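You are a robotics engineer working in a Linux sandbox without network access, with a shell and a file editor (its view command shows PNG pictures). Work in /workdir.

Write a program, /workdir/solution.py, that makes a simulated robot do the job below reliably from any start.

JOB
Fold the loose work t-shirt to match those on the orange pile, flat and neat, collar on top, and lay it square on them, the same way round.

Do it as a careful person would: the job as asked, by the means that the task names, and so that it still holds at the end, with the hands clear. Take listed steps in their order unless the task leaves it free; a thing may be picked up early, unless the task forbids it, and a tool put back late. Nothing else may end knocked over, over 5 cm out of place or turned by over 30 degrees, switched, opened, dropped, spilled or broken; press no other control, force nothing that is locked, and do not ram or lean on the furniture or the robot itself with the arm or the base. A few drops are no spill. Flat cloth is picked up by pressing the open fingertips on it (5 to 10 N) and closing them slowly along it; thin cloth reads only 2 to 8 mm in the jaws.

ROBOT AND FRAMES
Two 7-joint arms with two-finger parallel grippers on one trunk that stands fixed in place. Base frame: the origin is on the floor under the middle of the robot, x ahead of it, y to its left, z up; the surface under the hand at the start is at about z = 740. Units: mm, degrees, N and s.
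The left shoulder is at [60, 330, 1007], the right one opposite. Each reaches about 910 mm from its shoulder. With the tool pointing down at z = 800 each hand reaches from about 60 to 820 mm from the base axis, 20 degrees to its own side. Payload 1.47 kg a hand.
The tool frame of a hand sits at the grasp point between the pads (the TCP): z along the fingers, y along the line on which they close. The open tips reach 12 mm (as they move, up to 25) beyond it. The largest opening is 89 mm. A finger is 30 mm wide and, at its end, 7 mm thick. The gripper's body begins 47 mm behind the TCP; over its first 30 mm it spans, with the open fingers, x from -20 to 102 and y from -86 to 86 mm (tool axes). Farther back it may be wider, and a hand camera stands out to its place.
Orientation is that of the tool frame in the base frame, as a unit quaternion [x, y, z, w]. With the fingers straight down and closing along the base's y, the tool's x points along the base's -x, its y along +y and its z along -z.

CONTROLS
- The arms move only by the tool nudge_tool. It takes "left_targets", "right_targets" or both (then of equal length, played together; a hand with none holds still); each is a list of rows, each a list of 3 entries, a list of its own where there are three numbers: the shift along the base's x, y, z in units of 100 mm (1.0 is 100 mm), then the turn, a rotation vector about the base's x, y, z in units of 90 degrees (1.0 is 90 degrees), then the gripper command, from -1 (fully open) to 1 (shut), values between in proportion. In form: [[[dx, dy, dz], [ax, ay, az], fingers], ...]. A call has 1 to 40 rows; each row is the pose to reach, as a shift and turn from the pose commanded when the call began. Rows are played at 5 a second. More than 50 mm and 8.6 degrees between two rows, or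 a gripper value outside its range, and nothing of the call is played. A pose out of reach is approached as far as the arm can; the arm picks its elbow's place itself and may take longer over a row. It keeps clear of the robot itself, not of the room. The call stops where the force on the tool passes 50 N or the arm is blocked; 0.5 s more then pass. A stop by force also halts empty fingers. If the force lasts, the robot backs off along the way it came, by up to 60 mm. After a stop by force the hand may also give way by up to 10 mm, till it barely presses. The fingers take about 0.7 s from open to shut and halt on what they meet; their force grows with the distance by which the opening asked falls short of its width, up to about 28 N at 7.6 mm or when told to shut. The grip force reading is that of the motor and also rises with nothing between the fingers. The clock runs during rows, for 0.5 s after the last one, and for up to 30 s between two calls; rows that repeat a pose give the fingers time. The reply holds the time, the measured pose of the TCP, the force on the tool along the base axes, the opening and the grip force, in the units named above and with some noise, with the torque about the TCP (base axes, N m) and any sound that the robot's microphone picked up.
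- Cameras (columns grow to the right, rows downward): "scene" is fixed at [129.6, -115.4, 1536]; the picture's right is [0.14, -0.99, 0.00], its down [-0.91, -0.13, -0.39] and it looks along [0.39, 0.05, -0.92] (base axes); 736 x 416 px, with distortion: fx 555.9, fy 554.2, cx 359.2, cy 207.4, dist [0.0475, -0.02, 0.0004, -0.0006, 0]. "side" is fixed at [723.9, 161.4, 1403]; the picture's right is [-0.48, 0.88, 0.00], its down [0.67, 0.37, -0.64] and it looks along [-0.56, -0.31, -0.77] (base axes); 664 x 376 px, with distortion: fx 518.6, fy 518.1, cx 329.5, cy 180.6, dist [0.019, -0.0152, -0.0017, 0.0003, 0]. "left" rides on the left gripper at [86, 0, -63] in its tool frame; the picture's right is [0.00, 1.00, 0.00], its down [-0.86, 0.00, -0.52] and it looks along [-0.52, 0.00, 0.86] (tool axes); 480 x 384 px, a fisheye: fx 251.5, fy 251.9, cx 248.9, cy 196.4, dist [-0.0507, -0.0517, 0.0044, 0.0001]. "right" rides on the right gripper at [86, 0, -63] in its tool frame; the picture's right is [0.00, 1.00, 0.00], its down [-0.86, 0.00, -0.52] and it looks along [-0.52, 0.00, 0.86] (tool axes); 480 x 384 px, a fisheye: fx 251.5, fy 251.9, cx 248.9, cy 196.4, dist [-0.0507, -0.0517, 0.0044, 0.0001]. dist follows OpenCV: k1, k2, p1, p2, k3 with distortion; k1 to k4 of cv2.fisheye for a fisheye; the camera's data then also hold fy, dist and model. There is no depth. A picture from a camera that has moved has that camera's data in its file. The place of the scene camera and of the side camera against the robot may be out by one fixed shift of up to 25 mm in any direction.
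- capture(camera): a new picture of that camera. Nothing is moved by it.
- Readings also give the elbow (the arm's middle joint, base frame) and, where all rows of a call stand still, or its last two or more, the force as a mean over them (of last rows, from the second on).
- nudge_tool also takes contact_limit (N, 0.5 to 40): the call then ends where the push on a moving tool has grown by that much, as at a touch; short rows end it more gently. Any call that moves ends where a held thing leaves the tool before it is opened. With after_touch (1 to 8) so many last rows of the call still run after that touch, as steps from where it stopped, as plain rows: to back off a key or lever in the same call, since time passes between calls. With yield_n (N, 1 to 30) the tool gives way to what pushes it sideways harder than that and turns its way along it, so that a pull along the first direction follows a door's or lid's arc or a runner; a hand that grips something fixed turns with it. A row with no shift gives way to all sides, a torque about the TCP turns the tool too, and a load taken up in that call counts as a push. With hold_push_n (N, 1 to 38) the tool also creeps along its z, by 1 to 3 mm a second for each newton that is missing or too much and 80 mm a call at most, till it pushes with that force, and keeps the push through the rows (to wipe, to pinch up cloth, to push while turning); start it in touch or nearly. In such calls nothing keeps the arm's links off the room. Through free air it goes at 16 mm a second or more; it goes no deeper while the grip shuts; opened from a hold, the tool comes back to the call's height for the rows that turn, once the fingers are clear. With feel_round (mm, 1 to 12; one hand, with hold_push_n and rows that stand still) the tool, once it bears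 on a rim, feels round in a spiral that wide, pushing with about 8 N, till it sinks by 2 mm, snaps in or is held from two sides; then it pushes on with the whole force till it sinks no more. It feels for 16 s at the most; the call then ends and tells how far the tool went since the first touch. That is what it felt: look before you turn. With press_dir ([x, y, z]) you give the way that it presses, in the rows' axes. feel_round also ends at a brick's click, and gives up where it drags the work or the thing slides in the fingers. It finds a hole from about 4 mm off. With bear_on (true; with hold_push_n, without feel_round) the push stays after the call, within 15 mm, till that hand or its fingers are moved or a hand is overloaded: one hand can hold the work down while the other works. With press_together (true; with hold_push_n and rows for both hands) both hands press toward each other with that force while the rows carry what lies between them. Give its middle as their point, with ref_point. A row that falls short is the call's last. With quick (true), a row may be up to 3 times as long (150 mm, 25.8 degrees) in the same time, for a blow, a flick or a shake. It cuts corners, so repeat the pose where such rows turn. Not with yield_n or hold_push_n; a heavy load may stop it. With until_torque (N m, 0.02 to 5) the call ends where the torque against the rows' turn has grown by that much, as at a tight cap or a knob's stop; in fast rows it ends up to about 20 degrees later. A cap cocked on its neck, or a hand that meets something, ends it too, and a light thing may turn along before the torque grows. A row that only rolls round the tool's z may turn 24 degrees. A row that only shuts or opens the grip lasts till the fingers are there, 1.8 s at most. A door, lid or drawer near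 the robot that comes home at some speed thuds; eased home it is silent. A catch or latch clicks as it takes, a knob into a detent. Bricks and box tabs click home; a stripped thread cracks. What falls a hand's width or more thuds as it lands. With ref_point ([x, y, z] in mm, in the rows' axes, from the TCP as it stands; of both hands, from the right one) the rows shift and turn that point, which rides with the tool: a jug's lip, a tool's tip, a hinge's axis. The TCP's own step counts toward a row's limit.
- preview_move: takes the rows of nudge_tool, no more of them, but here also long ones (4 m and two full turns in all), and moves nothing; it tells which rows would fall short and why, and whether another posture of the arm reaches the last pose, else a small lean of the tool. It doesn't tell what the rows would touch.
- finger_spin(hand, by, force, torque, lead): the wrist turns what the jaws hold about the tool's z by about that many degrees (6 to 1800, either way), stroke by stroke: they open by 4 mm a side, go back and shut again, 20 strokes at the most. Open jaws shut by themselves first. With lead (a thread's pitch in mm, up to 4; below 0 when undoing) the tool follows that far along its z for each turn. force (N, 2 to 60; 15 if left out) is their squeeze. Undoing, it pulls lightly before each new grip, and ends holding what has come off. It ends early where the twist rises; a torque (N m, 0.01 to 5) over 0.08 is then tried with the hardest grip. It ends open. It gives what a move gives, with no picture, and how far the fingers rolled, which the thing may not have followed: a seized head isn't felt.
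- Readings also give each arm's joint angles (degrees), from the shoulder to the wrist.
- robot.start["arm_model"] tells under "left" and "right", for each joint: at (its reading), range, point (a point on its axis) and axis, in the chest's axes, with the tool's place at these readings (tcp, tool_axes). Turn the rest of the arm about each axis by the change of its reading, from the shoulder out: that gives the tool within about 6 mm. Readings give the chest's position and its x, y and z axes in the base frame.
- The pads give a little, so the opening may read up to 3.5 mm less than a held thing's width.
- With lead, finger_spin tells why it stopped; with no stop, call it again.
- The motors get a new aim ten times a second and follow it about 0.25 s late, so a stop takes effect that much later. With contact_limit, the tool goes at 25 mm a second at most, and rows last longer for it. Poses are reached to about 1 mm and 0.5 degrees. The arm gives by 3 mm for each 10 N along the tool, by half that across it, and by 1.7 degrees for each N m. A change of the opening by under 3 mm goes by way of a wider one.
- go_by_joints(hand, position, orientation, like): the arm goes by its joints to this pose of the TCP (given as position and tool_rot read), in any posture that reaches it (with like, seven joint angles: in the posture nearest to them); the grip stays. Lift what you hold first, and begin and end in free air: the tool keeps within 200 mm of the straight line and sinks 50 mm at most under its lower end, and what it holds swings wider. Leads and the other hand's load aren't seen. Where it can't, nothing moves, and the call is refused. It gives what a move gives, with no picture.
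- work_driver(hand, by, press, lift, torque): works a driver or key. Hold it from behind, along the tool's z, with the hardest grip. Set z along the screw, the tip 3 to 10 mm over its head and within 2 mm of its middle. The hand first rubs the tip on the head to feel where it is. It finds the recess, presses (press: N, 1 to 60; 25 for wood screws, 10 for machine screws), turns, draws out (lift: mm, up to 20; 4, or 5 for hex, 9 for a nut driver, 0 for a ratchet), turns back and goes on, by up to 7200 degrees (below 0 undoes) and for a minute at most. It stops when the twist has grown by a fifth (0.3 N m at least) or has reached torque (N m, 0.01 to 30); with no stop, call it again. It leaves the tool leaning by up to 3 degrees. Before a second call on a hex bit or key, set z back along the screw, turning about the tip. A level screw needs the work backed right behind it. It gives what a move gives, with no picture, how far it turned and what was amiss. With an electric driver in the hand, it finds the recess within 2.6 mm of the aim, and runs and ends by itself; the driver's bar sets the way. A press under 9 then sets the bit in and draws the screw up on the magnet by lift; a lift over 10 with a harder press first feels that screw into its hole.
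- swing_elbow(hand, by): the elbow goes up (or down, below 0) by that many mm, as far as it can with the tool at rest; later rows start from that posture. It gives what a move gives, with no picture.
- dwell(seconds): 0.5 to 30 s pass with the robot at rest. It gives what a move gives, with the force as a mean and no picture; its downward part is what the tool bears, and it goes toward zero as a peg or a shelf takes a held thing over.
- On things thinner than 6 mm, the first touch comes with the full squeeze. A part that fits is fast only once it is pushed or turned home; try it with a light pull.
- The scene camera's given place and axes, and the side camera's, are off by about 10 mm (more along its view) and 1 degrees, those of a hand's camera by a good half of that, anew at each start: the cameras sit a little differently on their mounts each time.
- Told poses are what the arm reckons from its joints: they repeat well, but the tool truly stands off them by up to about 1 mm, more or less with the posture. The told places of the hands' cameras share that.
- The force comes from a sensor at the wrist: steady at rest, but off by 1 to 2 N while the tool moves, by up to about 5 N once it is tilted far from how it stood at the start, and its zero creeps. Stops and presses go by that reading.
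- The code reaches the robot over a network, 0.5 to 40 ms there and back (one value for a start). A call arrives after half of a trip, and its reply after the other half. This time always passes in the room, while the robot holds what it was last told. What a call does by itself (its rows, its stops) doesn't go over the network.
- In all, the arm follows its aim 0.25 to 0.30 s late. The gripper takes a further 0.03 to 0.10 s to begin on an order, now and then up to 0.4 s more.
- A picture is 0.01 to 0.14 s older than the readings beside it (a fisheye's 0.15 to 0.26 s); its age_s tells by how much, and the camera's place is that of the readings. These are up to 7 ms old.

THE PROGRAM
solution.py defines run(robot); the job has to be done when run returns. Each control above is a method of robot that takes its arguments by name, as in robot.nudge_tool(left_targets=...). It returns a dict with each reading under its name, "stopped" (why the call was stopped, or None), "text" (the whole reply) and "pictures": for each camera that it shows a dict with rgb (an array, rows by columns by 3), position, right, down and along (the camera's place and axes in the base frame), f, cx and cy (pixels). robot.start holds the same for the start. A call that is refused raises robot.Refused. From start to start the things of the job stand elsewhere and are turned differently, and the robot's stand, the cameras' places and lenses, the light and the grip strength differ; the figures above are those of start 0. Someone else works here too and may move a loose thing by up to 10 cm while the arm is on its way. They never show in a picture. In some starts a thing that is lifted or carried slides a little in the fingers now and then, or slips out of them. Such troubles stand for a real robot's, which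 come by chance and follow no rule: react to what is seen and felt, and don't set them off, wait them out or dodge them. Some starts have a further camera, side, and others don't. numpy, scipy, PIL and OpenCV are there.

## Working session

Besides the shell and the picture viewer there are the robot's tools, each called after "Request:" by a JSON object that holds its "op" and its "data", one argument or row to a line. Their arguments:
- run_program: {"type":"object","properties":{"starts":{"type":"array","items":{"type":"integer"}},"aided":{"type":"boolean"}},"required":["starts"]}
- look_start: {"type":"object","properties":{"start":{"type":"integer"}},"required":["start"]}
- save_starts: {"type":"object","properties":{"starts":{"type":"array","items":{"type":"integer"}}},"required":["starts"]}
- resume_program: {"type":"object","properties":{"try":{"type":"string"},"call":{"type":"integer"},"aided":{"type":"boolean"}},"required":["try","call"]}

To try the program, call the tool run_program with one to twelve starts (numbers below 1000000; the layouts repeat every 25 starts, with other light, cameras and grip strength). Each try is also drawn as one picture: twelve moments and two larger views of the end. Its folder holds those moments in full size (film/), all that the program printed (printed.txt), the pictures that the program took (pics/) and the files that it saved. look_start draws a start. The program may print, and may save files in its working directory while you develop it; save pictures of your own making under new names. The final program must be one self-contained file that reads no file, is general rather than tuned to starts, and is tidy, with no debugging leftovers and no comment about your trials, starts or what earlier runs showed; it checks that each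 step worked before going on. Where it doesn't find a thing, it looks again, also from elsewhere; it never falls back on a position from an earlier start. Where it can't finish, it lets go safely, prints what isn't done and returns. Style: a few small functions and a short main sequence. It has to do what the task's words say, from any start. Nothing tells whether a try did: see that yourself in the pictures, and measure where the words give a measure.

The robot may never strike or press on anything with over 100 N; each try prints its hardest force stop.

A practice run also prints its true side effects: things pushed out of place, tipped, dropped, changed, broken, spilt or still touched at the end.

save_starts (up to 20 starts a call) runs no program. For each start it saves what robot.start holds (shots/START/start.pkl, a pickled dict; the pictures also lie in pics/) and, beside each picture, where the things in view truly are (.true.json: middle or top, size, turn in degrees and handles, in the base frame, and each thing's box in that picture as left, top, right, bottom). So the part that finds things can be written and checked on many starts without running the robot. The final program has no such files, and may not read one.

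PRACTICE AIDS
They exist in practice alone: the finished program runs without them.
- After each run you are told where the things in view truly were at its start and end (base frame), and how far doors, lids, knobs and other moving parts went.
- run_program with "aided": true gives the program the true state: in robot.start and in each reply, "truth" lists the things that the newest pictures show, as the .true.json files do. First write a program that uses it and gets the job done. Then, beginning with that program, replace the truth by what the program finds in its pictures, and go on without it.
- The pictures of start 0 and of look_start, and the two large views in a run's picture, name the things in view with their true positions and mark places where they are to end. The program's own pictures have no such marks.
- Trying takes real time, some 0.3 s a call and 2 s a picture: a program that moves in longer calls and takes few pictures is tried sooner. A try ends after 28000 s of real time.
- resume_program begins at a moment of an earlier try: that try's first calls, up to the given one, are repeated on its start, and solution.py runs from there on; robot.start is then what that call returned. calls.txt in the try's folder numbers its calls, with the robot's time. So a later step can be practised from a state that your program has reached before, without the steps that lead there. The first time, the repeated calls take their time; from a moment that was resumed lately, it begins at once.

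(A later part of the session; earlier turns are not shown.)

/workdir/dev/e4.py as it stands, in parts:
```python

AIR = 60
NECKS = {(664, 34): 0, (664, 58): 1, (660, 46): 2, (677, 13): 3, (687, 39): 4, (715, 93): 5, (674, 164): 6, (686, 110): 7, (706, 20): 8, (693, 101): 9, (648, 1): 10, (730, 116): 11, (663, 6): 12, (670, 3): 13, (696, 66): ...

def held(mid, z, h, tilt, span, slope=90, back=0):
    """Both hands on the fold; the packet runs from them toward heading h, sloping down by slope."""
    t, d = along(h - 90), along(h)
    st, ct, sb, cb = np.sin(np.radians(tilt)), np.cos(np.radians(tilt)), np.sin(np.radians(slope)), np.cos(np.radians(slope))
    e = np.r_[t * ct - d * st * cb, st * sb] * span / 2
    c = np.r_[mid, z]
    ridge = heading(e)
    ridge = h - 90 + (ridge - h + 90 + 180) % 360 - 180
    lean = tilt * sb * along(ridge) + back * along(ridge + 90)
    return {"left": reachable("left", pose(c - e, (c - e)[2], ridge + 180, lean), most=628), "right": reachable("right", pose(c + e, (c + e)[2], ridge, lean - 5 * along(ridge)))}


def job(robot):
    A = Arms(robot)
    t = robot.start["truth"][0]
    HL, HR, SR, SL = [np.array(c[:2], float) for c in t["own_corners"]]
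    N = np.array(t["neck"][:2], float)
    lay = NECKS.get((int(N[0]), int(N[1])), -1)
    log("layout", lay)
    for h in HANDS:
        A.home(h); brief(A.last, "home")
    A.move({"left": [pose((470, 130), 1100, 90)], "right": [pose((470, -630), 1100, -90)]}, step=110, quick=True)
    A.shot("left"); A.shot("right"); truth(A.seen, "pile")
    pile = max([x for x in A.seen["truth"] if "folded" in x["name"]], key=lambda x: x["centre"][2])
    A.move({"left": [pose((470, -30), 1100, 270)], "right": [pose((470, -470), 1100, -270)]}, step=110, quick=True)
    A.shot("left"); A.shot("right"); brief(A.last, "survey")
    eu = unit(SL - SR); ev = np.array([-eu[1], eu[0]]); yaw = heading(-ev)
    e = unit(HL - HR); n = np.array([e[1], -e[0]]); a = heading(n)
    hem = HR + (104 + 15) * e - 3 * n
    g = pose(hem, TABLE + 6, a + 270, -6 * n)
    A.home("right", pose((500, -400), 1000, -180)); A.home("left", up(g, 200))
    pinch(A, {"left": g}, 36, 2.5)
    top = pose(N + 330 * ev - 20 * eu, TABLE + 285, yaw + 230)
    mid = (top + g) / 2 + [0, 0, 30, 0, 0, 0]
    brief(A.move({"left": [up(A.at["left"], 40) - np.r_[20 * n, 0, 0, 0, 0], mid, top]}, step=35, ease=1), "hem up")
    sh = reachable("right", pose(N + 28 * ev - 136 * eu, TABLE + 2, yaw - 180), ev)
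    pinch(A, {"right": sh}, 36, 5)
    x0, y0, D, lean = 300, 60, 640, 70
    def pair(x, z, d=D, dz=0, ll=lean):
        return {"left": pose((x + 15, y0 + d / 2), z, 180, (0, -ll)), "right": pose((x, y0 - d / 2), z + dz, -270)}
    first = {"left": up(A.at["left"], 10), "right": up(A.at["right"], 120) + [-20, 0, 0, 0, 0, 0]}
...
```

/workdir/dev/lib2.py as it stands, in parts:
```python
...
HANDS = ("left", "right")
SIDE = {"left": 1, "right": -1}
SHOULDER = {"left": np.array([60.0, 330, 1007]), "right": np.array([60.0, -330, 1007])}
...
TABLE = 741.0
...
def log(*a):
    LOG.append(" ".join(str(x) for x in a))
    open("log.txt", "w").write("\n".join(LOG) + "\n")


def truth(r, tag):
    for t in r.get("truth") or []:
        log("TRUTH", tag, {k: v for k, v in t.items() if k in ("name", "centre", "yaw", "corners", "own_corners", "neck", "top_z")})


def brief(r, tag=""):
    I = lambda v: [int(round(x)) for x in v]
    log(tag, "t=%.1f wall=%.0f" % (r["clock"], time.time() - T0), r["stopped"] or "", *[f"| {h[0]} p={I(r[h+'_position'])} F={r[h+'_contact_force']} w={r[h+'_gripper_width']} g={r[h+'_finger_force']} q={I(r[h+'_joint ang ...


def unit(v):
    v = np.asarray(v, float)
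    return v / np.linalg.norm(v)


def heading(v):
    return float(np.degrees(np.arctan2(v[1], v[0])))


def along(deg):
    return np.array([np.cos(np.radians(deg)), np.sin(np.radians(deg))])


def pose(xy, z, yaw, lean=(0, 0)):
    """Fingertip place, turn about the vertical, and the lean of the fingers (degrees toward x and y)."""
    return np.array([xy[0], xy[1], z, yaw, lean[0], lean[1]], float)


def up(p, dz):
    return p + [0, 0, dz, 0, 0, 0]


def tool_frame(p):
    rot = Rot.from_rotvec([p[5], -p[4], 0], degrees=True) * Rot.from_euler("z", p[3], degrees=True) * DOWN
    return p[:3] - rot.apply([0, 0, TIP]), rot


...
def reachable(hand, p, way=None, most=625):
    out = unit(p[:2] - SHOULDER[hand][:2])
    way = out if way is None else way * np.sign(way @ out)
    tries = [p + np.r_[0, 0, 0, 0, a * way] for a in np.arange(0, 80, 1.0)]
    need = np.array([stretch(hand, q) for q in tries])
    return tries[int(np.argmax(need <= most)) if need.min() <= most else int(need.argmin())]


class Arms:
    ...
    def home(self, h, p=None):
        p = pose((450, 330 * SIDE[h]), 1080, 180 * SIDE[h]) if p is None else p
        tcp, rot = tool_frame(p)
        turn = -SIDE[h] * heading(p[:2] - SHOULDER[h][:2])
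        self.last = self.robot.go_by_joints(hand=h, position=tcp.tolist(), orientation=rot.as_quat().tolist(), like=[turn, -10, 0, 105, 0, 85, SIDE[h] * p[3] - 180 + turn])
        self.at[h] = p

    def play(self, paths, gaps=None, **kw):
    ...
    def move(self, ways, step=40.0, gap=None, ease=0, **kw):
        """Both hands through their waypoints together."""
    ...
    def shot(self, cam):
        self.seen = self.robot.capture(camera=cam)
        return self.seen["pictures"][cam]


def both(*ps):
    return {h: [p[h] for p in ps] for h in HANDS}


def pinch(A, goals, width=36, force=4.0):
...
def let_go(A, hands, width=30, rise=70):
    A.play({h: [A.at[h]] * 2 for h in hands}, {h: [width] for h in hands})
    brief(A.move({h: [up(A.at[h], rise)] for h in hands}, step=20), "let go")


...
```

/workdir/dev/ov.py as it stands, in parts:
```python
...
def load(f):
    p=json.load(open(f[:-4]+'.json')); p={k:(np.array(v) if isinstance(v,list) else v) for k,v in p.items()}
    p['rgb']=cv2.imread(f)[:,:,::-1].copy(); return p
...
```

Request:
{"op": "run_program", "data": {
  "starts": [0,3,5,6,19,22,23,24],
  "aided": true
}}

```text
start 0: the program ran to its end; ended at 68 s after 27 calls; force stops 0; side effects: none; picture: runs/010_start0/film.png
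truly, at the start (base frame, mm): loose work t-shirt middle [455.0, 51.0, 744.0], its own corners (two of the hem, then the upper outer ends) [[474.0, 364.0, 747.0], [642.0, -100.0, 746.0], [534.0, -328.0, 741.0], [531.0, 395.0, 741.0]], the middle of its top edge [664.0, 34.0, 742.0], 64% lying open
truly, at the end (base frame, mm): loose work t-shirt middle [455.0, 51.0, 744.0], its own corners (two of the hem, then the upper outer ends) [[474.0, 364.0, 747.0], [642.0, -100.0, 746.0], [534.0, -328.0, 741.0], [531.0, 395.0, 741.0]], the middle of its top edge [664.0, 34.0, 742.0], 64% lying open; folded orange t-shirt middle [428.0, -577.0, 789.0], turned -87.0 degrees; folded orange t-shirt middle [437.0, -577.0, 769.0], turned -86.0 degrees; folded orange t-shirt middle [442.0, -574.0, 749.0], turned -88.0 degrees

start 3: the program ran to its end; ended at 60 s after 27 calls; force stops 0; side effects: none; picture: runs/010_start3/film.png
truly, at the start (base frame, mm): loose work t-shirt middle [468.0, 4.0, 744.0], its own corners (two of the hem, then the upper outer ends) [[448.0, 318.0, 747.0], [672.0, -122.0, 746.0], [593.0, -362.0, 741.0], [501.0, 356.0, 741.0]], the middle of its top edge [677.0, 13.0, 742.0], 64% lying open
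truly, at the end (base frame, mm): loose work t-shirt middle [468.0, 4.0, 744.0], its own corners (two of the hem, then the upper outer ends) [[448.0, 318.0, 747.0], [672.0, -122.0, 746.0], [593.0, -362.0, 741.0], [501.0, 356.0, 741.0]], the middle of its top edge [677.0, 13.0, 742.0], 64% lying open; folded orange t-shirt middle [402.0, -623.0, 789.0], turned -87.0 degrees; folded orange t-shirt middle [412.0, -623.0, 769.0], turned -86.0 degrees; folded orange t-shirt middle [417.0, -620.0, 749.0], turned -89.0 degrees

start 5: the program ran to its end; ended at 63 s after 27 calls; force stops 0; side effects: none; picture: runs/010_start5/film.png
truly, at the start (base frame, mm): loose work t-shirt middle [509.0, 132.0, 744.0], its own corners (two of the hem, then the upper outer ends) [[560.0, 442.0, 747.0], [680.0, -38.0, 746.0], [548.0, -254.0, 741.0], [620.0, 467.0, 741.0]], the middle of its top edge [715.0, 93.0, 742.0], 64% lying open
truly, at the end (base frame, mm): loose work t-shirt middle [509.0, 132.0, 744.0], its own corners (two of the hem, then the upper outer ends) [[560.0, 442.0, 747.0], [680.0, -38.0, 746.0], [548.0, -254.0, 741.0], [620.0, 467.0, 741.0]], the middle of its top edge [715.0, 93.0, 742.0], 64% lying open; folded orange t-shirt middle [548.0, -547.0, 789.0], turned -86.0 degrees; folded orange t-shirt middle [557.0, -546.0, 769.0], turned -85.0 degrees; folded orange t-shirt middle [563.0, -543.0, 749.0], turned -87.0 degrees

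start 6: the program ran to its end; ended at 67 s after 27 calls; force stops 0; side effects: none; picture: runs/010_start6/film.png
truly, at the start (base frame, mm): loose work t-shirt middle [465.0, 151.0, 744.0], its own corners (two of the hem, then the upper outer ends) [[439.0, 464.0, 747.0], [671.0, 28.0, 746.0], [596.0, -213.0, 741.0], [492.0, 503.0, 741.0]], the middle of its top edge [674.0, 164.0, 742.0], 64% lying open
truly, at the end (base frame, mm): loose work t-shirt middle [465.0, 151.0, 744.0], its own corners (two of the hem, then the upper outer ends) [[439.0, 464.0, 747.0], [671.0, 28.0, 746.0], [596.0, -213.0, 741.0], [492.0, 503.0, 741.0]], the middle of its top edge [674.0, 164.0, 742.0], 64% lying open; folded orange t-shirt middle [517.0, -470.0, 789.0], turned -92.0 degrees; folded orange t-shirt middle [527.0, -477.0, 769.0], turned -91.0 degrees; folded orange t-shirt middle [533.0, -475.0, 749.0], turned -94.0 degrees

start 19: the program ran to its end; ended at 65 s after 27 calls; force stops 0; side effects: none; picture: runs/010_start19/film.png
truly, at the start (base frame, mm): loose work t-shirt middle [486.0, 44.0, 744.0], its own corners (two of the hem, then the upper outer ends) [[508.0, 357.0, 746.0], [672.0, -109.0, 746.0], [562.0, -336.0, 741.0], [565.0, 388.0, 741.0]], the middle of its top edge [695.0, 25.0, 742.0], 64% lying open
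truly, at the end (base frame, mm): loose work t-shirt middle [486.0, 44.0, 744.0], its own corners (two of the hem, then the upper outer ends) [[508.0, 357.0, 746.0], [672.0, -109.0, 746.0], [562.0, -336.0, 741.0], [565.0, 388.0, 741.0]], the middle of its top edge [695.0, 25.0, 742.0], 64% lying open; folded orange t-shirt middle [551.0, -582.0, 789.0], turned -78.0 degrees; folded orange t-shirt middle [559.0, -586.0, 769.0], turned -77.0 degrees; folded orange t-shirt middle [564.0, -576.0, 749.0], turned -80.0 degrees

start 22: the program ran to its end; ended at 62 s after 27 calls; force stops 0; side effects: none; picture: runs/010_start22/film.png
truly, at the start (base frame, mm): loose work t-shirt middle [458.0, -18.0, 744.0], its own corners (two of the hem, then the upper outer ends) [[469.0, 296.0, 747.0], [648.0, -165.0, 746.0], [545.0, -396.0, 741.0], [526.0, 328.0, 741.0]], the middle of its top edge [667.0, -31.0, 742.0], 64% lying open
truly, at the end (base frame, mm): loose work t-shirt middle [458.0, -18.0, 744.0], its own corners (two of the hem, then the upper outer ends) [[469.0, 296.0, 747.0], [648.0, -165.0, 746.0], [545.0, -396.0, 741.0], [526.0, 328.0, 741.0]], the middle of its top edge [667.0, -31.0, 742.0], 64% lying open; folded orange t-shirt middle [421.0, -656.0, 789.0], turned -96.0 degrees; folded orange t-shirt middle [431.0, -668.0, 769.0], turned -95.0 degrees; folded orange t-shirt middle [436.0, -665.0, 749.0], turned -98.0 degrees

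start 23: the program ran to its end; ended at 64 s after 27 calls; force stops 0; side effects: none; picture: runs/010_start23/film.png
truly, at the start (base frame, mm): loose work t-shirt middle [530.0, 119.0, 744.0], its own corners (two of the hem, then the upper outer ends) [[550.0, 432.0, 747.0], [717.0, -32.0, 746.0], [608.0, -261.0, 741.0], [607.0, 463.0, 741.0]], the middle of its top edge [739.0, 102.0, 742.0], 64% lying open
truly, at the end (base frame, mm): loose work t-shirt middle [530.0, 119.0, 744.0], its own corners (two of the hem, then the upper outer ends) [[550.0, 432.0, 747.0], [717.0, -32.0, 746.0], [608.0, -261.0, 741.0], [607.0, 463.0, 741.0]], the middle of its top edge [739.0, 102.0, 742.0], 64% lying open; folded orange t-shirt middle [529.0, -457.0, 789.0], turned -96.0 degrees; folded orange t-shirt middle [539.0, -469.0, 769.0], turned -95.0 degrees; folded orange t-shirt middle [544.0, -466.0, 749.0], turned -97.0 degrees

start 24: the program ran to its end; ended at 62 s after 27 calls; force stops 0; side effects: none; picture: runs/010_start24/film.png
truly, at the start (base frame, mm): loose work t-shirt middle [486.0, 67.0, 744.0], its own corners (two of the hem, then the upper outer ends) [[532.0, 378.0, 747.0], [659.0, -100.0, 746.0], [531.0, -318.0, 741.0], [592.0, 403.0, 741.0]], the middle of its top edge [692.0, 32.0, 742.0], 64% lying open
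truly, at the end (base frame, mm): loose work t-shirt middle [486.0, 67.0, 744.0], its own corners (two of the hem, then the upper outer ends) [[532.0, 378.0, 747.0], [659.0, -100.0, 746.0], [531.0, -318.0, 741.0], [592.0, 403.0, 741.0]], the middle of its top edge [692.0, 32.0, 742.0], 64% lying open; folded orange t-shirt middle [476.0, -579.0, 789.0], turned -92.0 degrees; folded orange t-shirt middle [486.0, -586.0, 769.0], turned -91.0 degrees; folded orange t-shirt middle [491.0, -583.0, 749.0], turned -94.0 degrees
```

```bash
cd /workdir; cat > dev/q.sh <<'EOF'
# q.sh RUN pattern
grep -H "$2" runs/$1_*/log.txt | sed 's/F=\[[^]]*\] w=[0-9.]* g=[0-9.]* //g; s/runs.[0-9]*_start//; s/.log.txt//; s/wall=[0-9]* *//' | cut -c1-260
EOF
sh dev/q.sh 010 . | grep "^22" | grep -v TRUTH; sh dev/q.sh 010 "TROUBLE\|^pile\|Error";  for k in "^hang" "^half" "^over pile" "^laid"; do sh dev/q.sh 010 "$k"; done
```

```text
22:layout 22
22:home t=3.5 | l p=[450, 330, 1104] q=[0, -17, 0, 112, 0, 85, 0] | r p=[418, -199, 1019] q=[80, -31, -49, 126, -24, 77, -139]
22:home t=7.0 | l p=[450, 330, 1105] q=[1, -17, 0, 112, 0, 85, 0] | r p=[450, -330, 1105] q=[1, -17, -1, 112, 0, 85, 0]
22:survey t=11.1 | l p=[471, -29, 1125] q=[34, 17, 10, 70, -3, 94, 133] | r p=[471, -468, 1126] q=[-1, -8, -16, 99, -2, 89, 73]
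22:air pinch t=16.0 | l p=[606, -55, 836] q=[40, 52, -11, 62, 14, 71, 139] | r p=[500, -400, 1025] q=[-7, -6, -2, 114, 0, 72, -9]
22:hem up t=19.1 | l p=[336, -59, 1047] q=[55, 0, 0, 104, 0, 76, 106] | r p=[500, -400, 1025] q=[-7, -6, -2, 114, 0, 72, -9]
22:air pinch t=20.4 | l p=[336, -59, 1047] q=[55, 0, 0, 104, 0, 76, 106] | r p=[643, -168, 829] q=[10, 35, 7, 92, -5, 54, 17]
22:hang t=25.4 | l p=[315, 403, 1305] q=[60, -65, -53, 100, 19, 102, 25] | r p=[299, -260, 1320] q=[1, -21, 9, 74, 3, 127, 101]
22:phase 1 t=28.6 | l p=[605, 400, 1032] q=[106, -61, -94, 81, -11, 85, 4] | r p=[590, -259, 1076] q=[0, 12, 9, 85, -2, 84, 99]
22:phase 2 t=31.8 | l p=[305, 391, 838] q=[37, -58, -77, 159, -35, 62, 0] | r p=[290, -260, 841] q=[7, -38, 12, 172, 10, 46, 100]
22:let go t=34.1 | l p=[305, 392, 908] q=[34, -63, -63, 154, -26, 73, 3] | r p=[290, -260, 911] q=[7, -47, 10, 164, 8, 63, 100]
22:look t=36.0 | l p=[431, 259, 1126] q=[88, -39, -51, 107, -30, 99, -50] | r p=[430, -200, 1124] q=[26, -15, -5, 107, -2, 89, 21]
22:air pinch t=43.5 | l p=[554, 62, 834] q=[13, 30, 17, 99, -7, 57, -147] | r p=[287, 63, 835] q=[55, 7, 6, 133, -8, 38, 68]
22:half t=46.3 | l p=[551, 63, 1166] q=[16, 24, 20, 52, -9, 103, -147] | r p=[288, 62, 1165] q=[53, -4, 9, 89, -4, 92, 61]
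22:pile [ 421. -656.] -6.0 NL [ 259.6573751  -507.32062217] 860.795499376615 tilt 27 far 381.2279575496258
22:over pile t=53.0 | l p=[562, -367, 1174] q=[46, 48, 16, 52, -3, 11, -18] | r p=[646, -593, 1304] q=[10, 21, -43, 55, 1, 72, -137]
22:TROUBLE: None ['left hand out of reach, approached as far as the arm can: row 21 (row 21: the arm would meet the other arm; short by 4.0 mm and 1.0 degrees)']
22:laid t=58.1 | l p=[253, -492, 906] q=[82, 61, -7, 52, -26, 28, 6] | r p=[230, -764, 940] q=[10, -32, -79, 131, -20, 47, -143]
22:end t=61.7 | l p=[400, 101, 1075] q=[55, -14, -18, 113, -4, 80, -52] | r p=[423, -654, 1175] q=[14, 13, -67, 75, 12, 100, -140]
0:pile [ 428. -577.] 3.0 NL [ 245.38519162 -455.39065925] 806.9734548924089 tilt 11 far 375.76333646276663
0:TROUBLE: None ['left hand out of reach, approached as far as the arm can: row 20 (row 20: the arm would meet the other arm; short by 6.0 mm and 1.0 degrees)']
19:pile [ 551. -582.] 12.0 NL [ 351.60959077 -490.45512189] 870.7369065700262 tilt 18 far 381.814493480397
22:pile [ 421. -656.] -6.0 NL [ 259.6573751  -507.32062217] 860.795499376615 tilt 27 far 381.2279575496258
22:TROUBLE: None ['left hand out of reach, approached as far as the arm can: row 21 (row 21: the arm would meet the other arm; short by 4.0 mm and 1.0 degrees)']
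23:pile [ 529. -457.] -6.0 NL [ 367.6573751  -308.32062217] 708.5945788284165 tilt 15 far 379.91479178227974
24:pile [ 476. -579.] -2.0 NL [ 304.67904851 -441.93749024] 809.7872100869581 tilt 20 far 382.4997608745681
3:pile [ 402. -623.] 3.0 NL [ 219.38519162 -501.39065925] 846.5306064092515 tilt 15 far 379.91479178227974
3:TROUBLE: None ['left hand out of reach, approached as far as the arm can: row 17 (row 17: the arm would meet the other arm; short by 14.0 mm and 1.0 degrees)']
5:pile [ 548. -547.] 4.0 NL [ 363.29062909 -428.59624879] 816.9782582063277 tilt 19 far 382.2153404251309
6:pile [ 517. -470.] -2.0 NL [ 345.67904851 -332.93749024] 721.8716192827854 tilt 12 far 376.9737700474406
0:hang t=28.5 | l p=[314, 403, 1303] q=[52, -56, -56, 100, 26, 106, 17] | r p=[300, -261, 1321] q=[3, -21, 7, 74, 3, 127, 102]
19:hang t=26.5 | l p=[315, 404, 1305] q=[50, -52, -58, 98, 29, 108, 14] | r p=[299, -261, 1321] q=[6, -21, 6, 73, 3, 127, 103]
22:hang t=25.4 | l p=[315, 403, 1305] q=[60, -65, -53, 100, 19, 102, 25] | r p=[299, -260, 1320] q=[1, -21, 9, 74, 3, 127, 101]
23:hang t=28.6 | l p=[315, 404, 1304] q=[32, -31, -62, 96, 44, 121, -2] | r p=[299, -259, 1320] q=[10, -21, 4, 74, 2, 127, 104]
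24:hang t=27.1 | l p=[316, 405, 1304] q=[47, -49, -59, 98, 32, 110, 11] | r p=[298, -258, 1318] q=[6, -22, 6, 75, 3, 126, 103]
3:hang t=26.1 | l p=[315, 404, 1305] q=[57, -62, -54, 99, 21, 103, 23] | r p=[298, -258, 1318] q=[4, -22, 7, 75, 3, 126, 102]
5:hang t=27.5 | l p=[315, 404, 1305] q=[42, -43, -60, 98, 36, 113, 7] | r p=[298, -259, 1319] q=[9, -21, 4, 74, 2, 127, 104]
6:hang t=31.1 | l p=[316, 404, 1305] q=[49, -51, -58, 98, 30, 108, 14] | r p=[300, -258, 1320] q=[10, -20, 4, 74, 2, 127, 104]
0:half t=51.6 | l p=[552, 63, 1166] q=[16, 25, 20, 52, -9, 104, -147] | r p=[287, 63, 1166] q=[54, -4, 8, 89, -4, 92, 62]
19:half t=47.9 | l p=[551, 62, 1166] q=[16, 25, 21, 52, -9, 103, -147] | r p=[288, 63, 1166] q=[51, -4, 11, 89, -3, 92, 61]
22:half t=46.3 | l p=[551, 63, 1166] q=[16, 24, 20, 52, -9, 103, -147] | r p=[288, 62, 1165] q=[53, -4, 9, 89, -4, 92, 61]
23:half t=48.7 | l p=[552, 62, 1166] q=[16, 24, 20, 53, -9, 103, -147] | r p=[288, 62, 1165] q=[52, -4, 10, 89, -4, 92, 61]
24:half t=46.4 | l p=[551, 62, 1165] q=[16, 25, 21, 52, -9, 103, -147] | r p=[288, 62, 1166] q=[53, -4, 9, 89, -4, 93, 62]
3:half t=44.9 | l p=[552, 64, 1167] q=[16, 25, 21, 52, -9, 104, -147] | r p=[288, 62, 1165] q=[52, -4, 9, 89, -4, 92, 62]
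5:half t=47.8 | l p=[552, 62, 1165] q=[16, 25, 21, 52, -9, 104, -147] | r p=[288, 62, 1166] q=[51, -4, 11, 90, -4, 92, 61]
6:half t=51.3 | l p=[552, 62, 1166] q=[16, 24, 20, 53, -8, 103, -147] | r p=[288, 61, 1166] q=[53, -4, 9, 90, -4, 92, 61]
0:over pile t=58.7 | l p=[586, -347, 1201] q=[45, 47, 14, 53, -9, 6, -22] | r p=[651, -608, 1267] q=[5, 24, -46, 54, 17, 74, -137]
19:over pile t=54.5 | l p=[645, -294, 1194] q=[40, 47, 12, 52, -6, 11, -12] | r p=[767, -520, 1282] q=[5, 28, -30, 54, 7, 51, -137]
22:over pile t=53.0 | l p=[562, -367, 1174] q=[46, 48, 16, 52, -3, 11, -18] | r p=[646, -593, 1304] q=[10, 21, -43, 55, 1, 72, -137]
23:over pile t=55.2 | l p=[708, -235, 1197] q=[31, 49, 20, 52, 3, 6, -50] | r p=[747, -495, 1276] q=[11, 26, -36, 56, 9, 58, -116]
24:over pile t=52.9 | l p=[626, -313, 1191] q=[40, 48, 16, 52, -2, 9, -28] | r p=[703, -556, 1289] q=[10, 23, -39, 56, 5, 63, -130]
3:over pile t=51.5 | l p=[550, -370, 1197] q=[47, 47, 14, 52, -10, 10, -14] | r p=[630, -622, 1279] q=[6, 22, -47, 56, 14, 74, -142]
5:over pile t=54.5 | l p=[674, -272, 1191] q=[36, 48, 16, 52, -1, 6, -28] | r p=[769, -509, 1285] q=[6, 27, -28, 55, 3, 51, -127]
6:over pile t=57.7 | l p=[689, -252, 1201] q=[34, 47, 17, 53, -1, 7, -43] | r p=[735, -515, 1267] q=[10, 26, -37, 56, 14, 61, -121]
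0:laid t=63.4 | l p=[238, -446, 906] q=[82, 56, -1, 52, -27, 48, 10] | r p=[253, -720, 911] q=[10, -24, -79, 134, -4, 48, -159]
19:laid t=61.1 | l p=[339, -476, 890] q=[80, 65, -15, 51, -29, 22, 24] | r p=[398, -750, 897] q=[-120, 39, 72, 111, -21, 53, -144]
22:laid t=58.1 | l p=[253, -492, 906] q=[82, 61, -7, 52, -26, 28, 6] | r p=[230, -764, 940] q=[10, -32, -79, 131, -20, 47, -143]
23:laid t=60.4 | l p=[359, -307, 897] q=[69, 44, 1, 68, -21, 60, -17] | r p=[332, -570, 897] q=[5, -38, -57, 156, -24, 38, -115]
24:laid t=58.1 | l p=[294, -434, 892] q=[80, 57, -5, 53, -23, 45, -1] | r p=[286, -706, 897] q=[17, -24, -82, 136, -6, 43, -148]
3:laid t=55.5 | l p=[234, -480, 938] q=[85, 57, -8, 53, -24, 36, 18] | r p=[269, -746, 985] q=[1, -25, -66, 129, -7, 49, -160]
5:laid t=59.6 | l p=[351, -420, 894] q=[75, 58, -5, 53, -25, 44, 2] | r p=[374, -693, 897] q=[-4, 6, -53, 127, 34, 49, -174]
6:laid t=62.8 | l p=[337, -332, 897] q=[73, 51, 0, 56, -21, 67, -12] | r p=[327, -597, 898] q=[5, -33, -59, 151, -16, 38, -128]
```

```bash
cd /workdir; python dev/ov.py '010_start[036]' 2 2.0 743 150 950 -850 650 left:1 left:2
```

```text
(no output)
```

View /workdir/dev/m.png

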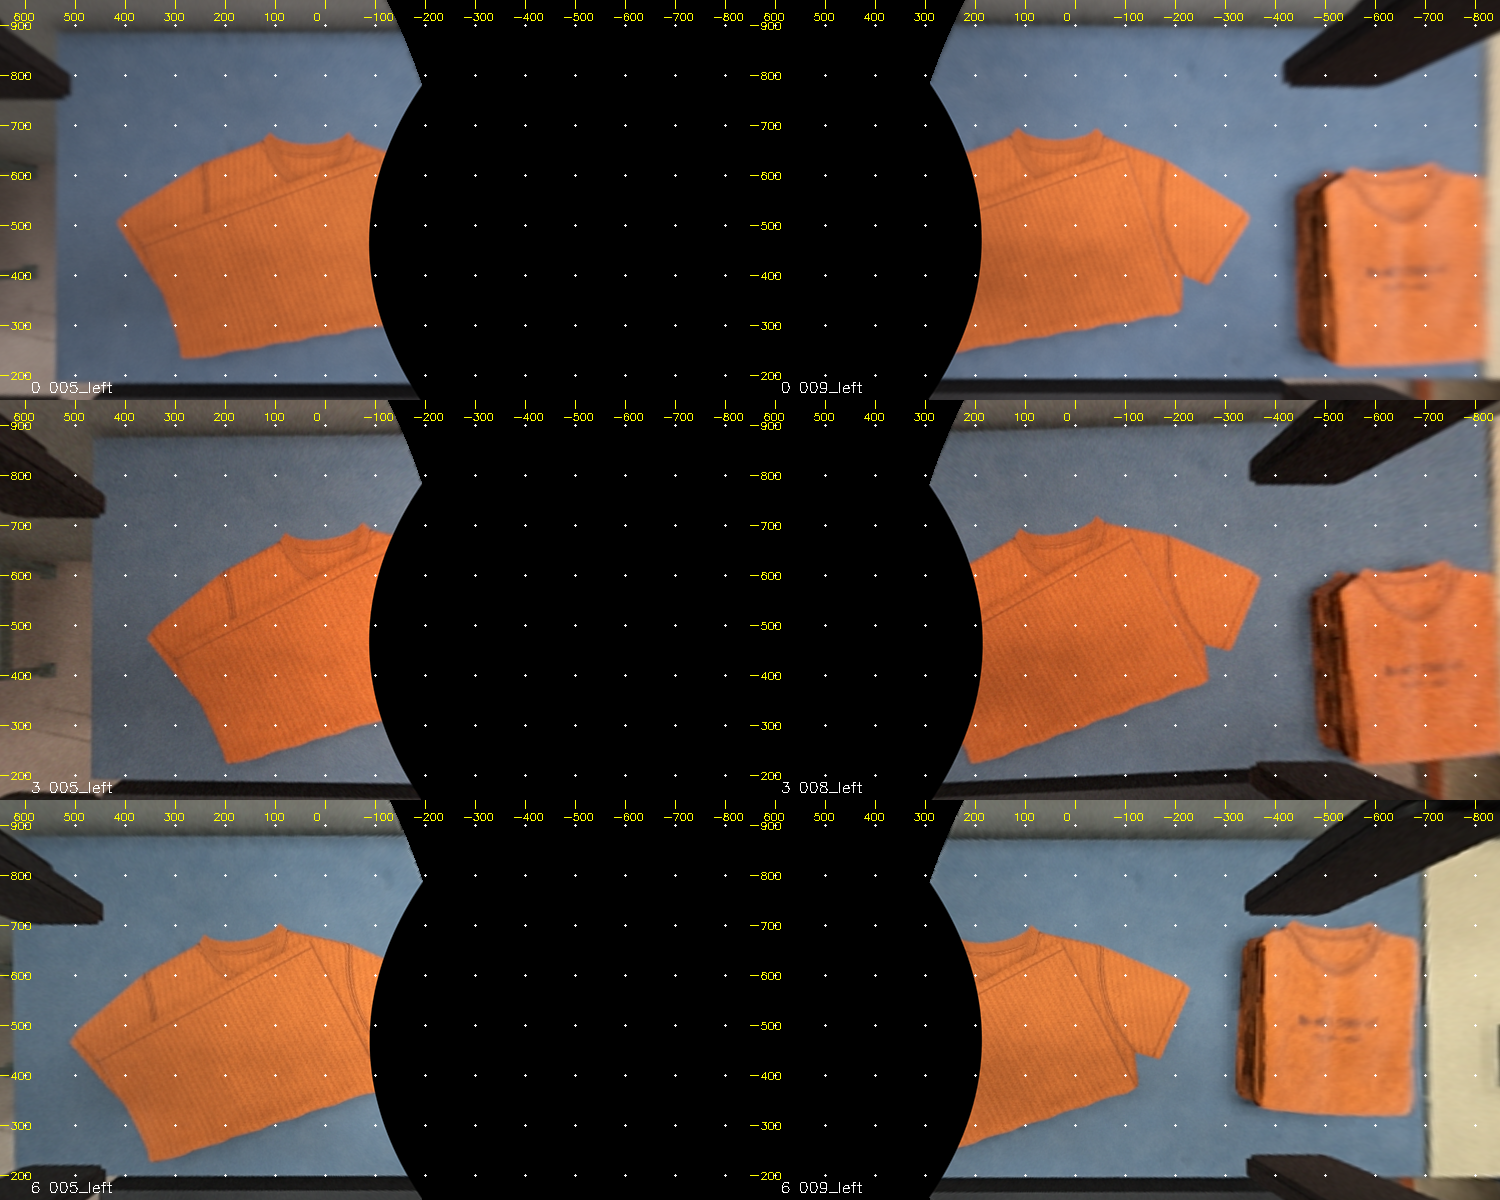

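```bash
cd /workdir; cat > dev/see.py <<'EOF'


RES, X_FAR, Y_LEFT, MAP = 2.0, 1000.0, 700.0, (450, 800)
GRID = np.stack(np.meshgrid(X_FAR - RES * np.arange(MAP[0]), Y_LEFT - RES * np.arange(MAP[1]), indexing="ij"), -1)


def plan_view(pic, z):
    """A hand camera's picture as seen from above on the level z; black where the camera does not see."""
    d = np.dstack([GRID, np.full(MAP, z)]) - pic["position"]
    x, y, depth = d @ pic["right"], d @ pic["down"], d @ pic["along"]
    r = np.hypot(x, y) + 1e-9
    t = np.arctan2(r, depth)
    s = t * np.polyval([*pic["dist"][3::-1], 1], t * t) / r
    u = np.where(t < 1.1, pic["f"] * x * s + pic["cx"], -9)
    return cv2.remap(np.ascontiguousarray(pic["rgb"]), u.astype(np.float32), (pic["fy"] * y * s + pic["cy"]).astype(np.float32), cv2.INTER_LINEAR)


def orange(view):
    r, g, b = np.moveaxis(cv2.GaussianBlur(view, (3, 3), 0).astype(float), 2, 0)
    return ((r - b) > 0.27 * (r + b) + 8) & (r > 1.25 * g)


def outlines(mask, least=30000):
    mask = cv2.morphologyEx(mask.astype(np.uint8), cv2.MORPH_OPEN, np.ones((3, 3), np.uint8))
    found = cv2.findContours(mask, cv2.RETR_EXTERNAL, cv2.CHAIN_APPROX_NONE)[0]
    return [GRID[c[:, 0, 1], c[:, 0, 0]] for c in found if cv2.contourArea(c) * RES ** 2 > least]


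def viewpoint(xy, z, yaw, lean):
    """The hand's pose that puts its camera over xy, tipped toward looking straight down."""
    p = pose((0, 0), z, yaw, -lean * along(yaw))
    tcp, rot = tool_frame(p)
    return p + np.r_[xy - (tcp + rot.apply([86, 0, -63]))[:2], 0, 0, 0, 0]


def look(A, hand, middle, level, yaw, offset=0, lean=15, z=1130):
    """Outlines of the cloth at middle in two opposite views, whose errors cancel in the mean."""
    found = []
    for a in sorted((yaw, yaw + 180 * SIDE[hand]), key=lambda a: abs(a - A.at[hand][3])):
        A.move({hand: [reachable(hand, viewpoint(middle - offset * along(a), z, a, lean))]}, step=110, gap=89, quick=True)
        shapes = outlines(orange(plan_view(A.shot(hand), level)))
        found.append(min(shapes, key=lambda c: np.linalg.norm(c.mean(0) - middle)))
    return found


def side_line(pts, axis, sign, span):
    """Straight fit t(s) to the outline's side: s runs along axis, t to its left."""
    s, t = pts @ axis, pts @ [-axis[1], axis[0]]
    keep = (s > span[0]) & (s < span[1]) & (sign * (t - (t.min() + t.max()) / 2) > 0)
    return np.polyfit(s[keep], t[keep], 1)


def box(pts, toward):
    """Middle, heading, length and width of an oblong outline; its long axis points roughly at toward."""
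    angle = cv2.minAreaRect(pts.astype(np.float32))[2]
    angle = toward + (angle - toward + 45) % 90 - 45
    for _ in range(2):
        s = pts @ along(angle)
        span = (s.min() + 45, s.max() - 60)
        lines = [side_line(pts, along(angle), k, span) for k in (1, -1)]
        sides = [np.polyval(l, (s.min() + s.max()) / 2) for l in lines]
        middle = along(angle) * (s.min() + s.max()) / 2 + along(angle + 90) * np.mean(sides)
        angle += np.degrees(np.arctan((lines[0][0] + lines[1][0]) / 2))
    return np.r_[middle, angle, np.ptp(s) + RES, sides[0] - sides[1] + RES, np.degrees(lines[0][0] - lines[1][0])]
EOF
python - <<'EOF'
s=open('dev/e4.py').read()
head=s[:s.index('def held')].replace('AIR = 60','AIR = 0')
body='''
def held(mid, z, h, tilt, span, slope=90, back=0):
    """Both hands on the fold; the packet runs from them toward heading h, sloping down by slope."""
    t, d = along(h - 90), along(h)
    st, ct, sb, cb = np.sin(np.radians(tilt)), np.cos(np.radians(tilt)), np.sin(np.radians(slope)), np.cos(np.radians(slope))
    e = np.r_[t * ct - d * st * cb, st * sb] * span / 2
    c = np.r_[mid, z]
    ridge = h - 90 + (heading(e) - h + 90 + 180) % 360 - 180
    lean = tilt * sb * along(ridge)
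    left = pose(c - e, (c - e)[2], ridge + 180, lean)
    out = heading(left[:2] - SHOULDER["left"][:2])
    way = along(out - np.interp(left[0], (220, 380), (24, 0)))
    return {"left": reachable("left", left, way, most=628), "right": reachable("right", pose(c + e, (c + e)[2], ridge, lean - 5 * along(ridge) + back * along(ridge + 90)))}


VARS = {0: (119, 35, 6, 7, 44, 0, 885), 1: (129, 35, 14, 7, 44, 0, 885), 2: (119, 20, 6, 10, 44, 25, 885), 3: (129, 20, 14, 10, 44, 25, 885),
        4: (119, 35, 6, 7, 60, 0, 895), 5: (129, 35, 14, 7, 60, 25, 895), 6: (119, 20, 6, 10, 60, 0, 885), 7: (129, 20, 14, 10, 60, 25, 885),
        8: (124, 28, 0, 7, 44, 25, 885), 9: (124, 28, 22, 10, 60, 0, 885), 19: (124, 28, 10, 5, 44, 25, 885), 22: (124, 28, 10, 8, 52, 0, 885)}


def job(robot):
    A = Arms(robot)
    t = robot.start["truth"][0]
    HL, HR, SR, SL = [np.array(c[:2], float) for c in t["own_corners"]]
    N = np.array(t["neck"][:2], float)
    lay = NECKS.get((int(N[0]), int(N[1])), -1)
    hem_in, dzr, inside, force, width, back, limit = VARS[lay]
    log("layout", lay, VARS[lay])
    for h in HANDS:
        A.home(h)
    A.move({"right": [viewpoint(np.array([470, -560]), 1130, -90, 15)]}, step=110, quick=True)
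    A.shot("right"); truth(A.seen, "pile")
    pile = max([x for x in A.seen["truth"] if "folded" in x["name"]], key=lambda x: x["centre"][2])
    P = np.array(pile["centre"][:2], float); ph = pile["yaw"] + 90; ptop = pile["centre"][2] + 10
    log("pile seen", np.round([box(c, 0) for c in look(A, "right", P, ptop - 5, -90)], 1).tolist())
    A.home("right", pose((500, -400), 1000, -180))
    look(A, "left", np.array(t["centre"][:2]), 744, 0, 80, 8)
    eu = unit(SL - SR); ev = np.array([-eu[1], eu[0]]); yaw = heading(-ev)
    e = unit(HL - HR); n = np.array([e[1], -e[0]]); a = heading(n)
    hem = HR + hem_in * e - 3 * n
    g = pose(hem, TABLE + 6, a + 270, -6 * n)
    A.home("left", up(g, 200))
    pinch(A, {"left": g}, 36, 2.5)
    top = pose(N + 330 * ev - 20 * eu, TABLE + 285, yaw + 230)
    mid = (top + g) / 2 + [0, 0, 30, 0, 0, 0]
    brief(A.move({"left": [up(A.at["left"], 40) - np.r_[20 * n, 0, 0, 0, 0], mid, top]}, step=35, ease=1), "hem up")
    A.shot("left"); A.shot("right")
    sh = reachable("right", pose(N + 28 * ev - 136 * eu, TABLE + 2, yaw - 180), ev)
    pinch(A, {"right": sh}, 36, 5)
    x0, y0, D, lean = 310, 60, 640, 70
    def pair(x, z, d=D, dz=0, ll=lean):
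        return {"left": pose((x + 15, y0 + d / 2), z, 180, (0, -ll)), "right": pose((x, y0 - d / 2), z + dz, -270)}
    first = {"left": up(A.at["left"], 10), "right": up(A.at["right"], 120) + [-20, 0, 0, 0, 0, 0]}
    brief(A.move(both(first, pair(x0 + 30, TABLE + 400, D - 60, 0, lean / 2), pair(x0, TABLE + 555)), step=40, ease=2), "hang")
    A.shot("left"); A.shot("right")
    brief(A.move(both(pair(x0 + 20, TABLE + 520, D, 5), pair(x0 + 290, TABLE + 275, D, dzr, lean * .7)), step=35, ease=1), "phase 1")
    brief(A.move(both(pair(x0 + 150, TABLE + 150, D, dzr * .43, lean * .6), pair(x0 - 10, TABLE + 15 + AIR, D, 0, lean * .4)), step=35, ease=1), "phase 2")
    let_go(A, HANDS)
    A.move({h: [up(A.at[h], 150) + [60, 0, 0, 0, 0, 0]] for h in HANDS}, step=110, gap=89, quick=True)
    A.home("right", pose((400, -400), 1050, -180)); A.home("left", viewpoint(np.array([500, 50]), 1130, 180, 8))
    seen = [box(c, -90) for c in look(A, "left", np.array([430, 50]), 748, 0, 70, 8)]
    truth(A.seen, "strip"); log("strip seen", np.round(seen, 1).tolist())
    S = np.mean(seen, 0); sh = S[2]
    c0 = S[:2] + along(sh) * (S[3] / 2 - 369)
    Wd = S[4] - 2 * inside
    goals = {"left": pose(c0 + along(sh + 90) * Wd / 2, TABLE + 8, sh + 90, -5 * along(sh + 90)), "right": pose(c0 - along(sh + 90) * Wd / 2, TABLE + 8, sh - 90, 5 * along(sh + 90))}
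    for h in HANDS:
        A.home(h, up(goals[h], 200))
    pinch(A, goals, width, force)
    A.shot("left"); A.shot("right")
    Wd = np.linalg.norm(A.at["left"][:2] - A.at["right"][:2])
    brief(A.move(both(held(c0, TABLE + 100, sh, 0, Wd), held(c0, TABLE + 400, sh, 0, Wd)), step=35, ease=1), "half")
    A.shot("side"); A.shot("left"); A.shot("right")
    M = P - along(ph) * 176
    NL = M + along(ph + 90) * Wd / 2
    for tilt in range(0, 37):
        if np.linalg.norm(NL + along(ph + tilt) * (355 * np.cos(np.radians(tilt)) + 20) - SHOULDER["left"][:2]) < limit:
            break
    h = ph + tilt
    d = along(h)
    far_s = 345 * np.cos(np.radians(tilt)) + 143 * np.sin(np.radians(tilt))
    log("pile", P, ph, "NL", NL, np.linalg.norm(NL - SHOULDER["left"][:2]), "tilt", tilt, "far", far_s)
    def at(s, slope, back=0, lift=0):
        b = np.radians(slope)
        return held(M + d * s * (1 - np.cos(b)), ptop + 15 + s * np.sin(b) + lift, h, tilt, Wd, slope, back)
    over = at(far_s + 15, 90, 0, 15)
    om = (over["left"][:3] + over["right"][:3]) / 2
    way = [held(c0 + (om[:2] - c0) * k ** 2, TABLE + 400 + (om[2] - TABLE - 400) * min(1, 2 * k), sh + (h - sh) * min(1, k * 1.25), tilt * k ** 2, Wd) for k in np.linspace(0.1, 1, 10)]
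    brief(A.move(both(*way), step=35, ease=3), "over pile")
    A.shot("side"); A.shot("scene"); A.shot("left"); A.shot("right"); truth(A.seen, "over")
    s0 = Wd / 2 * np.sin(np.radians(tilt)) + 40
    way = [at(far_s + (s0 - far_s) * k, 90 - 30 * k, back * k, AIR * k) for k in np.linspace(0, 1, 8)] + [at(s0, b, back, AIR) for b in (35, 15, 0)]
    brief(A.move(both(*way[:4]), step=30, ease=1), "landing")
    A.shot("left"); A.shot("right"); truth(A.seen, "landing")
    brief(A.move(both(*way[4:]), step=30, ease=1), "laid")
    A.shot("left"); A.shot("right"); truth(A.seen, "laid")
    A.play({h: [A.at[h]] * 2 for h in HANDS}, {h: [30] for h in HANDS})
    A.move({h: [A.at[h] + np.r_[-60 * tool_frame(A.at[h])[1].apply([0, 0, 1]) + [0, 0, 25], 0, 0, 0]] for h in HANDS}, step=20)
    A.move({"left": [pose((400, 0), 1050, 90)], "right": [pose(P, 1100, -130)]}, step=110, gap=89, quick=True)
    A.home("right", viewpoint(P, 1130, -90, 15))
    log("end seen", np.round([box(c, 0) for c in look(A, "right", P, ptop + 10, -90)], 1).tolist()); truth(A.seen, "end")
    brief(A.last, "end")
'''
open('dev/e5.py','w').write(head+body)
EOF
cat dev/lib2.py dev/see.py dev/e5.py > solution.py; python - <<'EOF'
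import sys; sys.path.insert(0,'dev'); sys.path.insert(0,'.')
import solution as S, numpy as np, glob
from ov import load
for f in sorted(glob.glob('runs/010_start*/pics/00[67]_right.png'))[:8]:
    p=load(f); cs=S.outlines(S.orange(S.plan_view(p,794)))
    c=min(cs,key=lambda c:np.linalg.norm(c.mean(0)-[470,-560])); print(f,np.round(S.box(c,0),1))
for f in sorted(glob.glob('runs/008_start*/pics/0[23]?_right.png')):
    p=load(f)
    if p['position'][2]<1150 or abs(p['position'][1]+200)>20: continue
    cs=S.outlines(S.orange(S.plan_view(p,748)))
    c=min(cs,key=lambda c:np.linalg.norm(c.mean(0)-[430,50])); print(f,np.round(S.box(c,-90),1))
EOF
```

```text
runs/010_start0/pics/006_right.png [ 417.8 -580.8    3.2  343.8  265.8    3. ]
runs/010_start19/pics/006_right.png [ 552.7 -586.    11.7  349.6  271.     3.6]
runs/010_start22/pics/006_right.png [ 417.7 -654.9   -6.3  351.1  271.7    2.8]
runs/010_start23/pics/006_right.png [ 5.221e+02 -5.070e+02 -3.000e-01  3.671e+02  1.874e+02  1.230e+01]
runs/010_start24/pics/006_right.png [ 470.9 -585.1   -1.1  350.9  273.     3.9]
runs/010_start3/pics/006_right.png [ 403.  -614.7    3.5  349.   268.2    3.1]
runs/010_start5/pics/006_right.png [ 537.8 -556.     4.4  353.4  275.7    2.6]
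runs/010_start6/pics/006_right.png [ 5.042e+02 -5.153e+02  4.000e-01  3.520e+02  1.948e+02  6.100e+00]
runs/008_start0/pics/029_right.png [417.2  59.9 -92.1 693.1 281.   -3.3]
runs/008_start1/pics/030_right.png [ 4.135e+02  3.520e+01 -9.080e+01  6.825e+02  2.776e+02 -4.000e-01]
runs/008_start11/pics/031_right.png [422.9  49.8 -91.8 698.6 284.5  -2. ]
runs/008_start2/pics/029_right.png [ 4.242e+02  4.530e+01 -9.140e+01  6.891e+02  2.794e+02 -5.000e-01]
runs/008_start22/pics/030_right.png [417.1  42.5 -91.9 696.  282.5  -2.6]
runs/008_start3/pics/030_right.png [428.2  40.4 -90.9 693.3 282.2  -1.8]
runs/008_start4/pics/030_right.png [420.8  57.4 -92.  698.  281.3  -2.5]
runs/008_start5/pics/030_right.png [410.1  62.5 -91.4 723.7 296.7  -2.3]
runs/008_start7/pics/030_right.png [415.6  39.  -91.7 680.7 279.3  -1.7]
runs/008_start8/pics/029_right.png [419.1  37.7 -91.9 694.7 283.7  -1.9]
runs/008_start9/pics/030_right.png [ 4.243e+02  4.930e+01 -9.080e+01  6.945e+02  2.807e+02 -6.000e-01]
```

```bash
cd /workdir; grep -l folded shots/*/pics/*.true.json | head -3; python - <<'EOF'
import json,glob
for f in glob.glob('/workdir/shots/*/pics/*.true.json'):
    for t in json.load(open(f))['things']:
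        if 'folded' in t['name']: print(f[9:],t)
EOF
python dev/ov.py '010_start[035]' 3 0.8 794 200 780 -820 -380 right:1
```

```text
shots/20/pics/000_left.true.json
shots/20/pics/000_right.true.json
shots/20/pics/000_scene.true.json
shots/8/pics/000_side.true.json {'name': 'folded orange t-shirt', 'centre': [456.0, -574.0, 789.0], 'size': [286.0, 372.0, 20.0], 'yaw': -83.0, 'tilt': 0, 'foot_top_z': [779.0, 799.0]}
shots/8/pics/000_side.true.json {'name': 'folded orange t-shirt', 'centre': [465.0, -573.0, 769.0], 'size': [286.0, 372.0, 20.0], 'yaw': -82.0, 'tilt': 0, 'foot_top_z': [756.0, 781.0]}
shots/8/pics/000_side.true.json {'name': 'folded orange t-shirt', 'centre': [470.0, -565.0, 749.0], 'size': [286.0, 372.0, 20.0], 'yaw': -84.0, 'tilt': 0, 'foot_top_z': [736.0, 762.0]}
shots/8/pics/000_scene.true.json {'name': 'folded orange t-shirt', 'centre': [456.0, -574.0, 789.0], 'size': [286.0, 372.0, 20.0], 'yaw': -83.0, 'tilt': 0, 'foot_top_z': [779.0, 799.0], 'box': [-21, 167, 68, 398]}
shots/8/pics/000_scene.true.json {'name': 'folded orange t-shirt', 'centre': [465.0, -573.0, 769.0], 'size': [286.0, 372.0, 20.0], 'yaw': -82.0, 'tilt': 0, 'foot_top_z': [756.0, 781.0], 'box': [-11, 166, 73, 386]}
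shots/8/pics/000_scene.true.json {'name': 'folded orange t-shirt', 'centre': [470.0, -565.0, 749.0], 'size': [286.0, 372.0, 20.0], 'yaw': -84.0, 'tilt': 0, 'foot_top_z': [736.0, 762.0], 'box': [35, 173, 80, 385]}
shots/8/pics/000_right.true.json {'name': 'folded orange t-shirt', 'centre': [456.0, -574.0, 789.0], 'size': [286.0, 372.0, 20.0], 'yaw': -83.0, 'tilt': 0, 'foot_top_z': [779.0, 799.0], 'box': [4, -32, 177, 228]}
shots/8/pics/000_right.true.json {'name': 'folded orange t-shirt', 'centre': [465.0, -573.0, 769.0], 'size': [286.0, 372.0, 20.0], 'yaw': -82.0, 'tilt': 0, 'foot_top_z': [756.0, 781.0], 'box': [33, -26, 174, 211]}
shots/8/pics/000_right.true.json {'name': 'folded orange t-shirt', 'centre': [470.0, -565.0, 749.0], 'size': [286.0, 372.0, 20.0], 'yaw': -84.0, 'tilt': 0, 'foot_top_z': [736.0, 762.0], 'box': [39, -21, 176, 209]}
shots/8/pics/000_left.true.json {'name': 'folded orange t-shirt', 'centre': [456.0, -574.0, 789.0], 'size': [286.0, 372.0, 20.0], 'yaw': -83.0, 'tilt': 0, 'foot_top_z': [779.0, 799.0], 'box': [5, 91, 58, 238]}
shots/8/pics/000_left.true.json {'name': 'folded orange t-shirt', 'centre': [465.0, -573.0, 769.0], 'size': [286.0, 372.0, 20.0], 'yaw': -82.0, 'tilt': 0, 'foot_top_z': [756.0, 781.0], 'box': [7, 89, 61, 228]}
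shots/8/pics/000_left.true.json {'name': 'folded orange t-shirt', 'centre': [470.0, -565.0, 749.0], 'size': [286.0, 372.0, 20.0], 'yaw': -84.0, 'tilt': 0, 'foot_top_z': [736.0, 762.0], 'box': [11, 92, 64, 227]}
shots/20/pics/000_side.true.json {'name': 'folded orange t-shirt', 'centre': [423.0, -520.0, 789.0], 'size': [286.0, 372.0, 20.0], 'yaw': -98.0, 'tilt': 0, 'foot_top_z': [779.0, 799.0], 'box': [-19, 61, 172, 231]}
shots/20/pics/000_scene.true.json {'name': 'folded orange t-shirt', 'centre': [423.0, -520.0, 789.0], 'size': [286.0, 372.0, 20.0], 'yaw': -98.0, 'tilt': 0, 'foot_top_z': [779.0, 799.0], 'box': [722, 406, 739, 422]}
shots/20/pics/000_right.true.json {'name': 'folded orange t-shirt', 'centre': [423.0, -520.0, 789.0], 'size': [286.0, 372.0, 20.0], 'yaw': -98.0, 'tilt': 0, 'foot_top_z': [779.0, 799.0], 'box': [5, -3, 143, 235]}
shots/20/pics/000_left.true.json {'name': 'folded orange t-shirt', 'centre': [423.0, -520.0, 789.0], 'size': [286.0, 372.0, 20.0], 'yaw': -98.0, 'tilt': 0, 'foot_top_z': [779.0, 799.0], 'box': [5, 111, 34, 227]}
```

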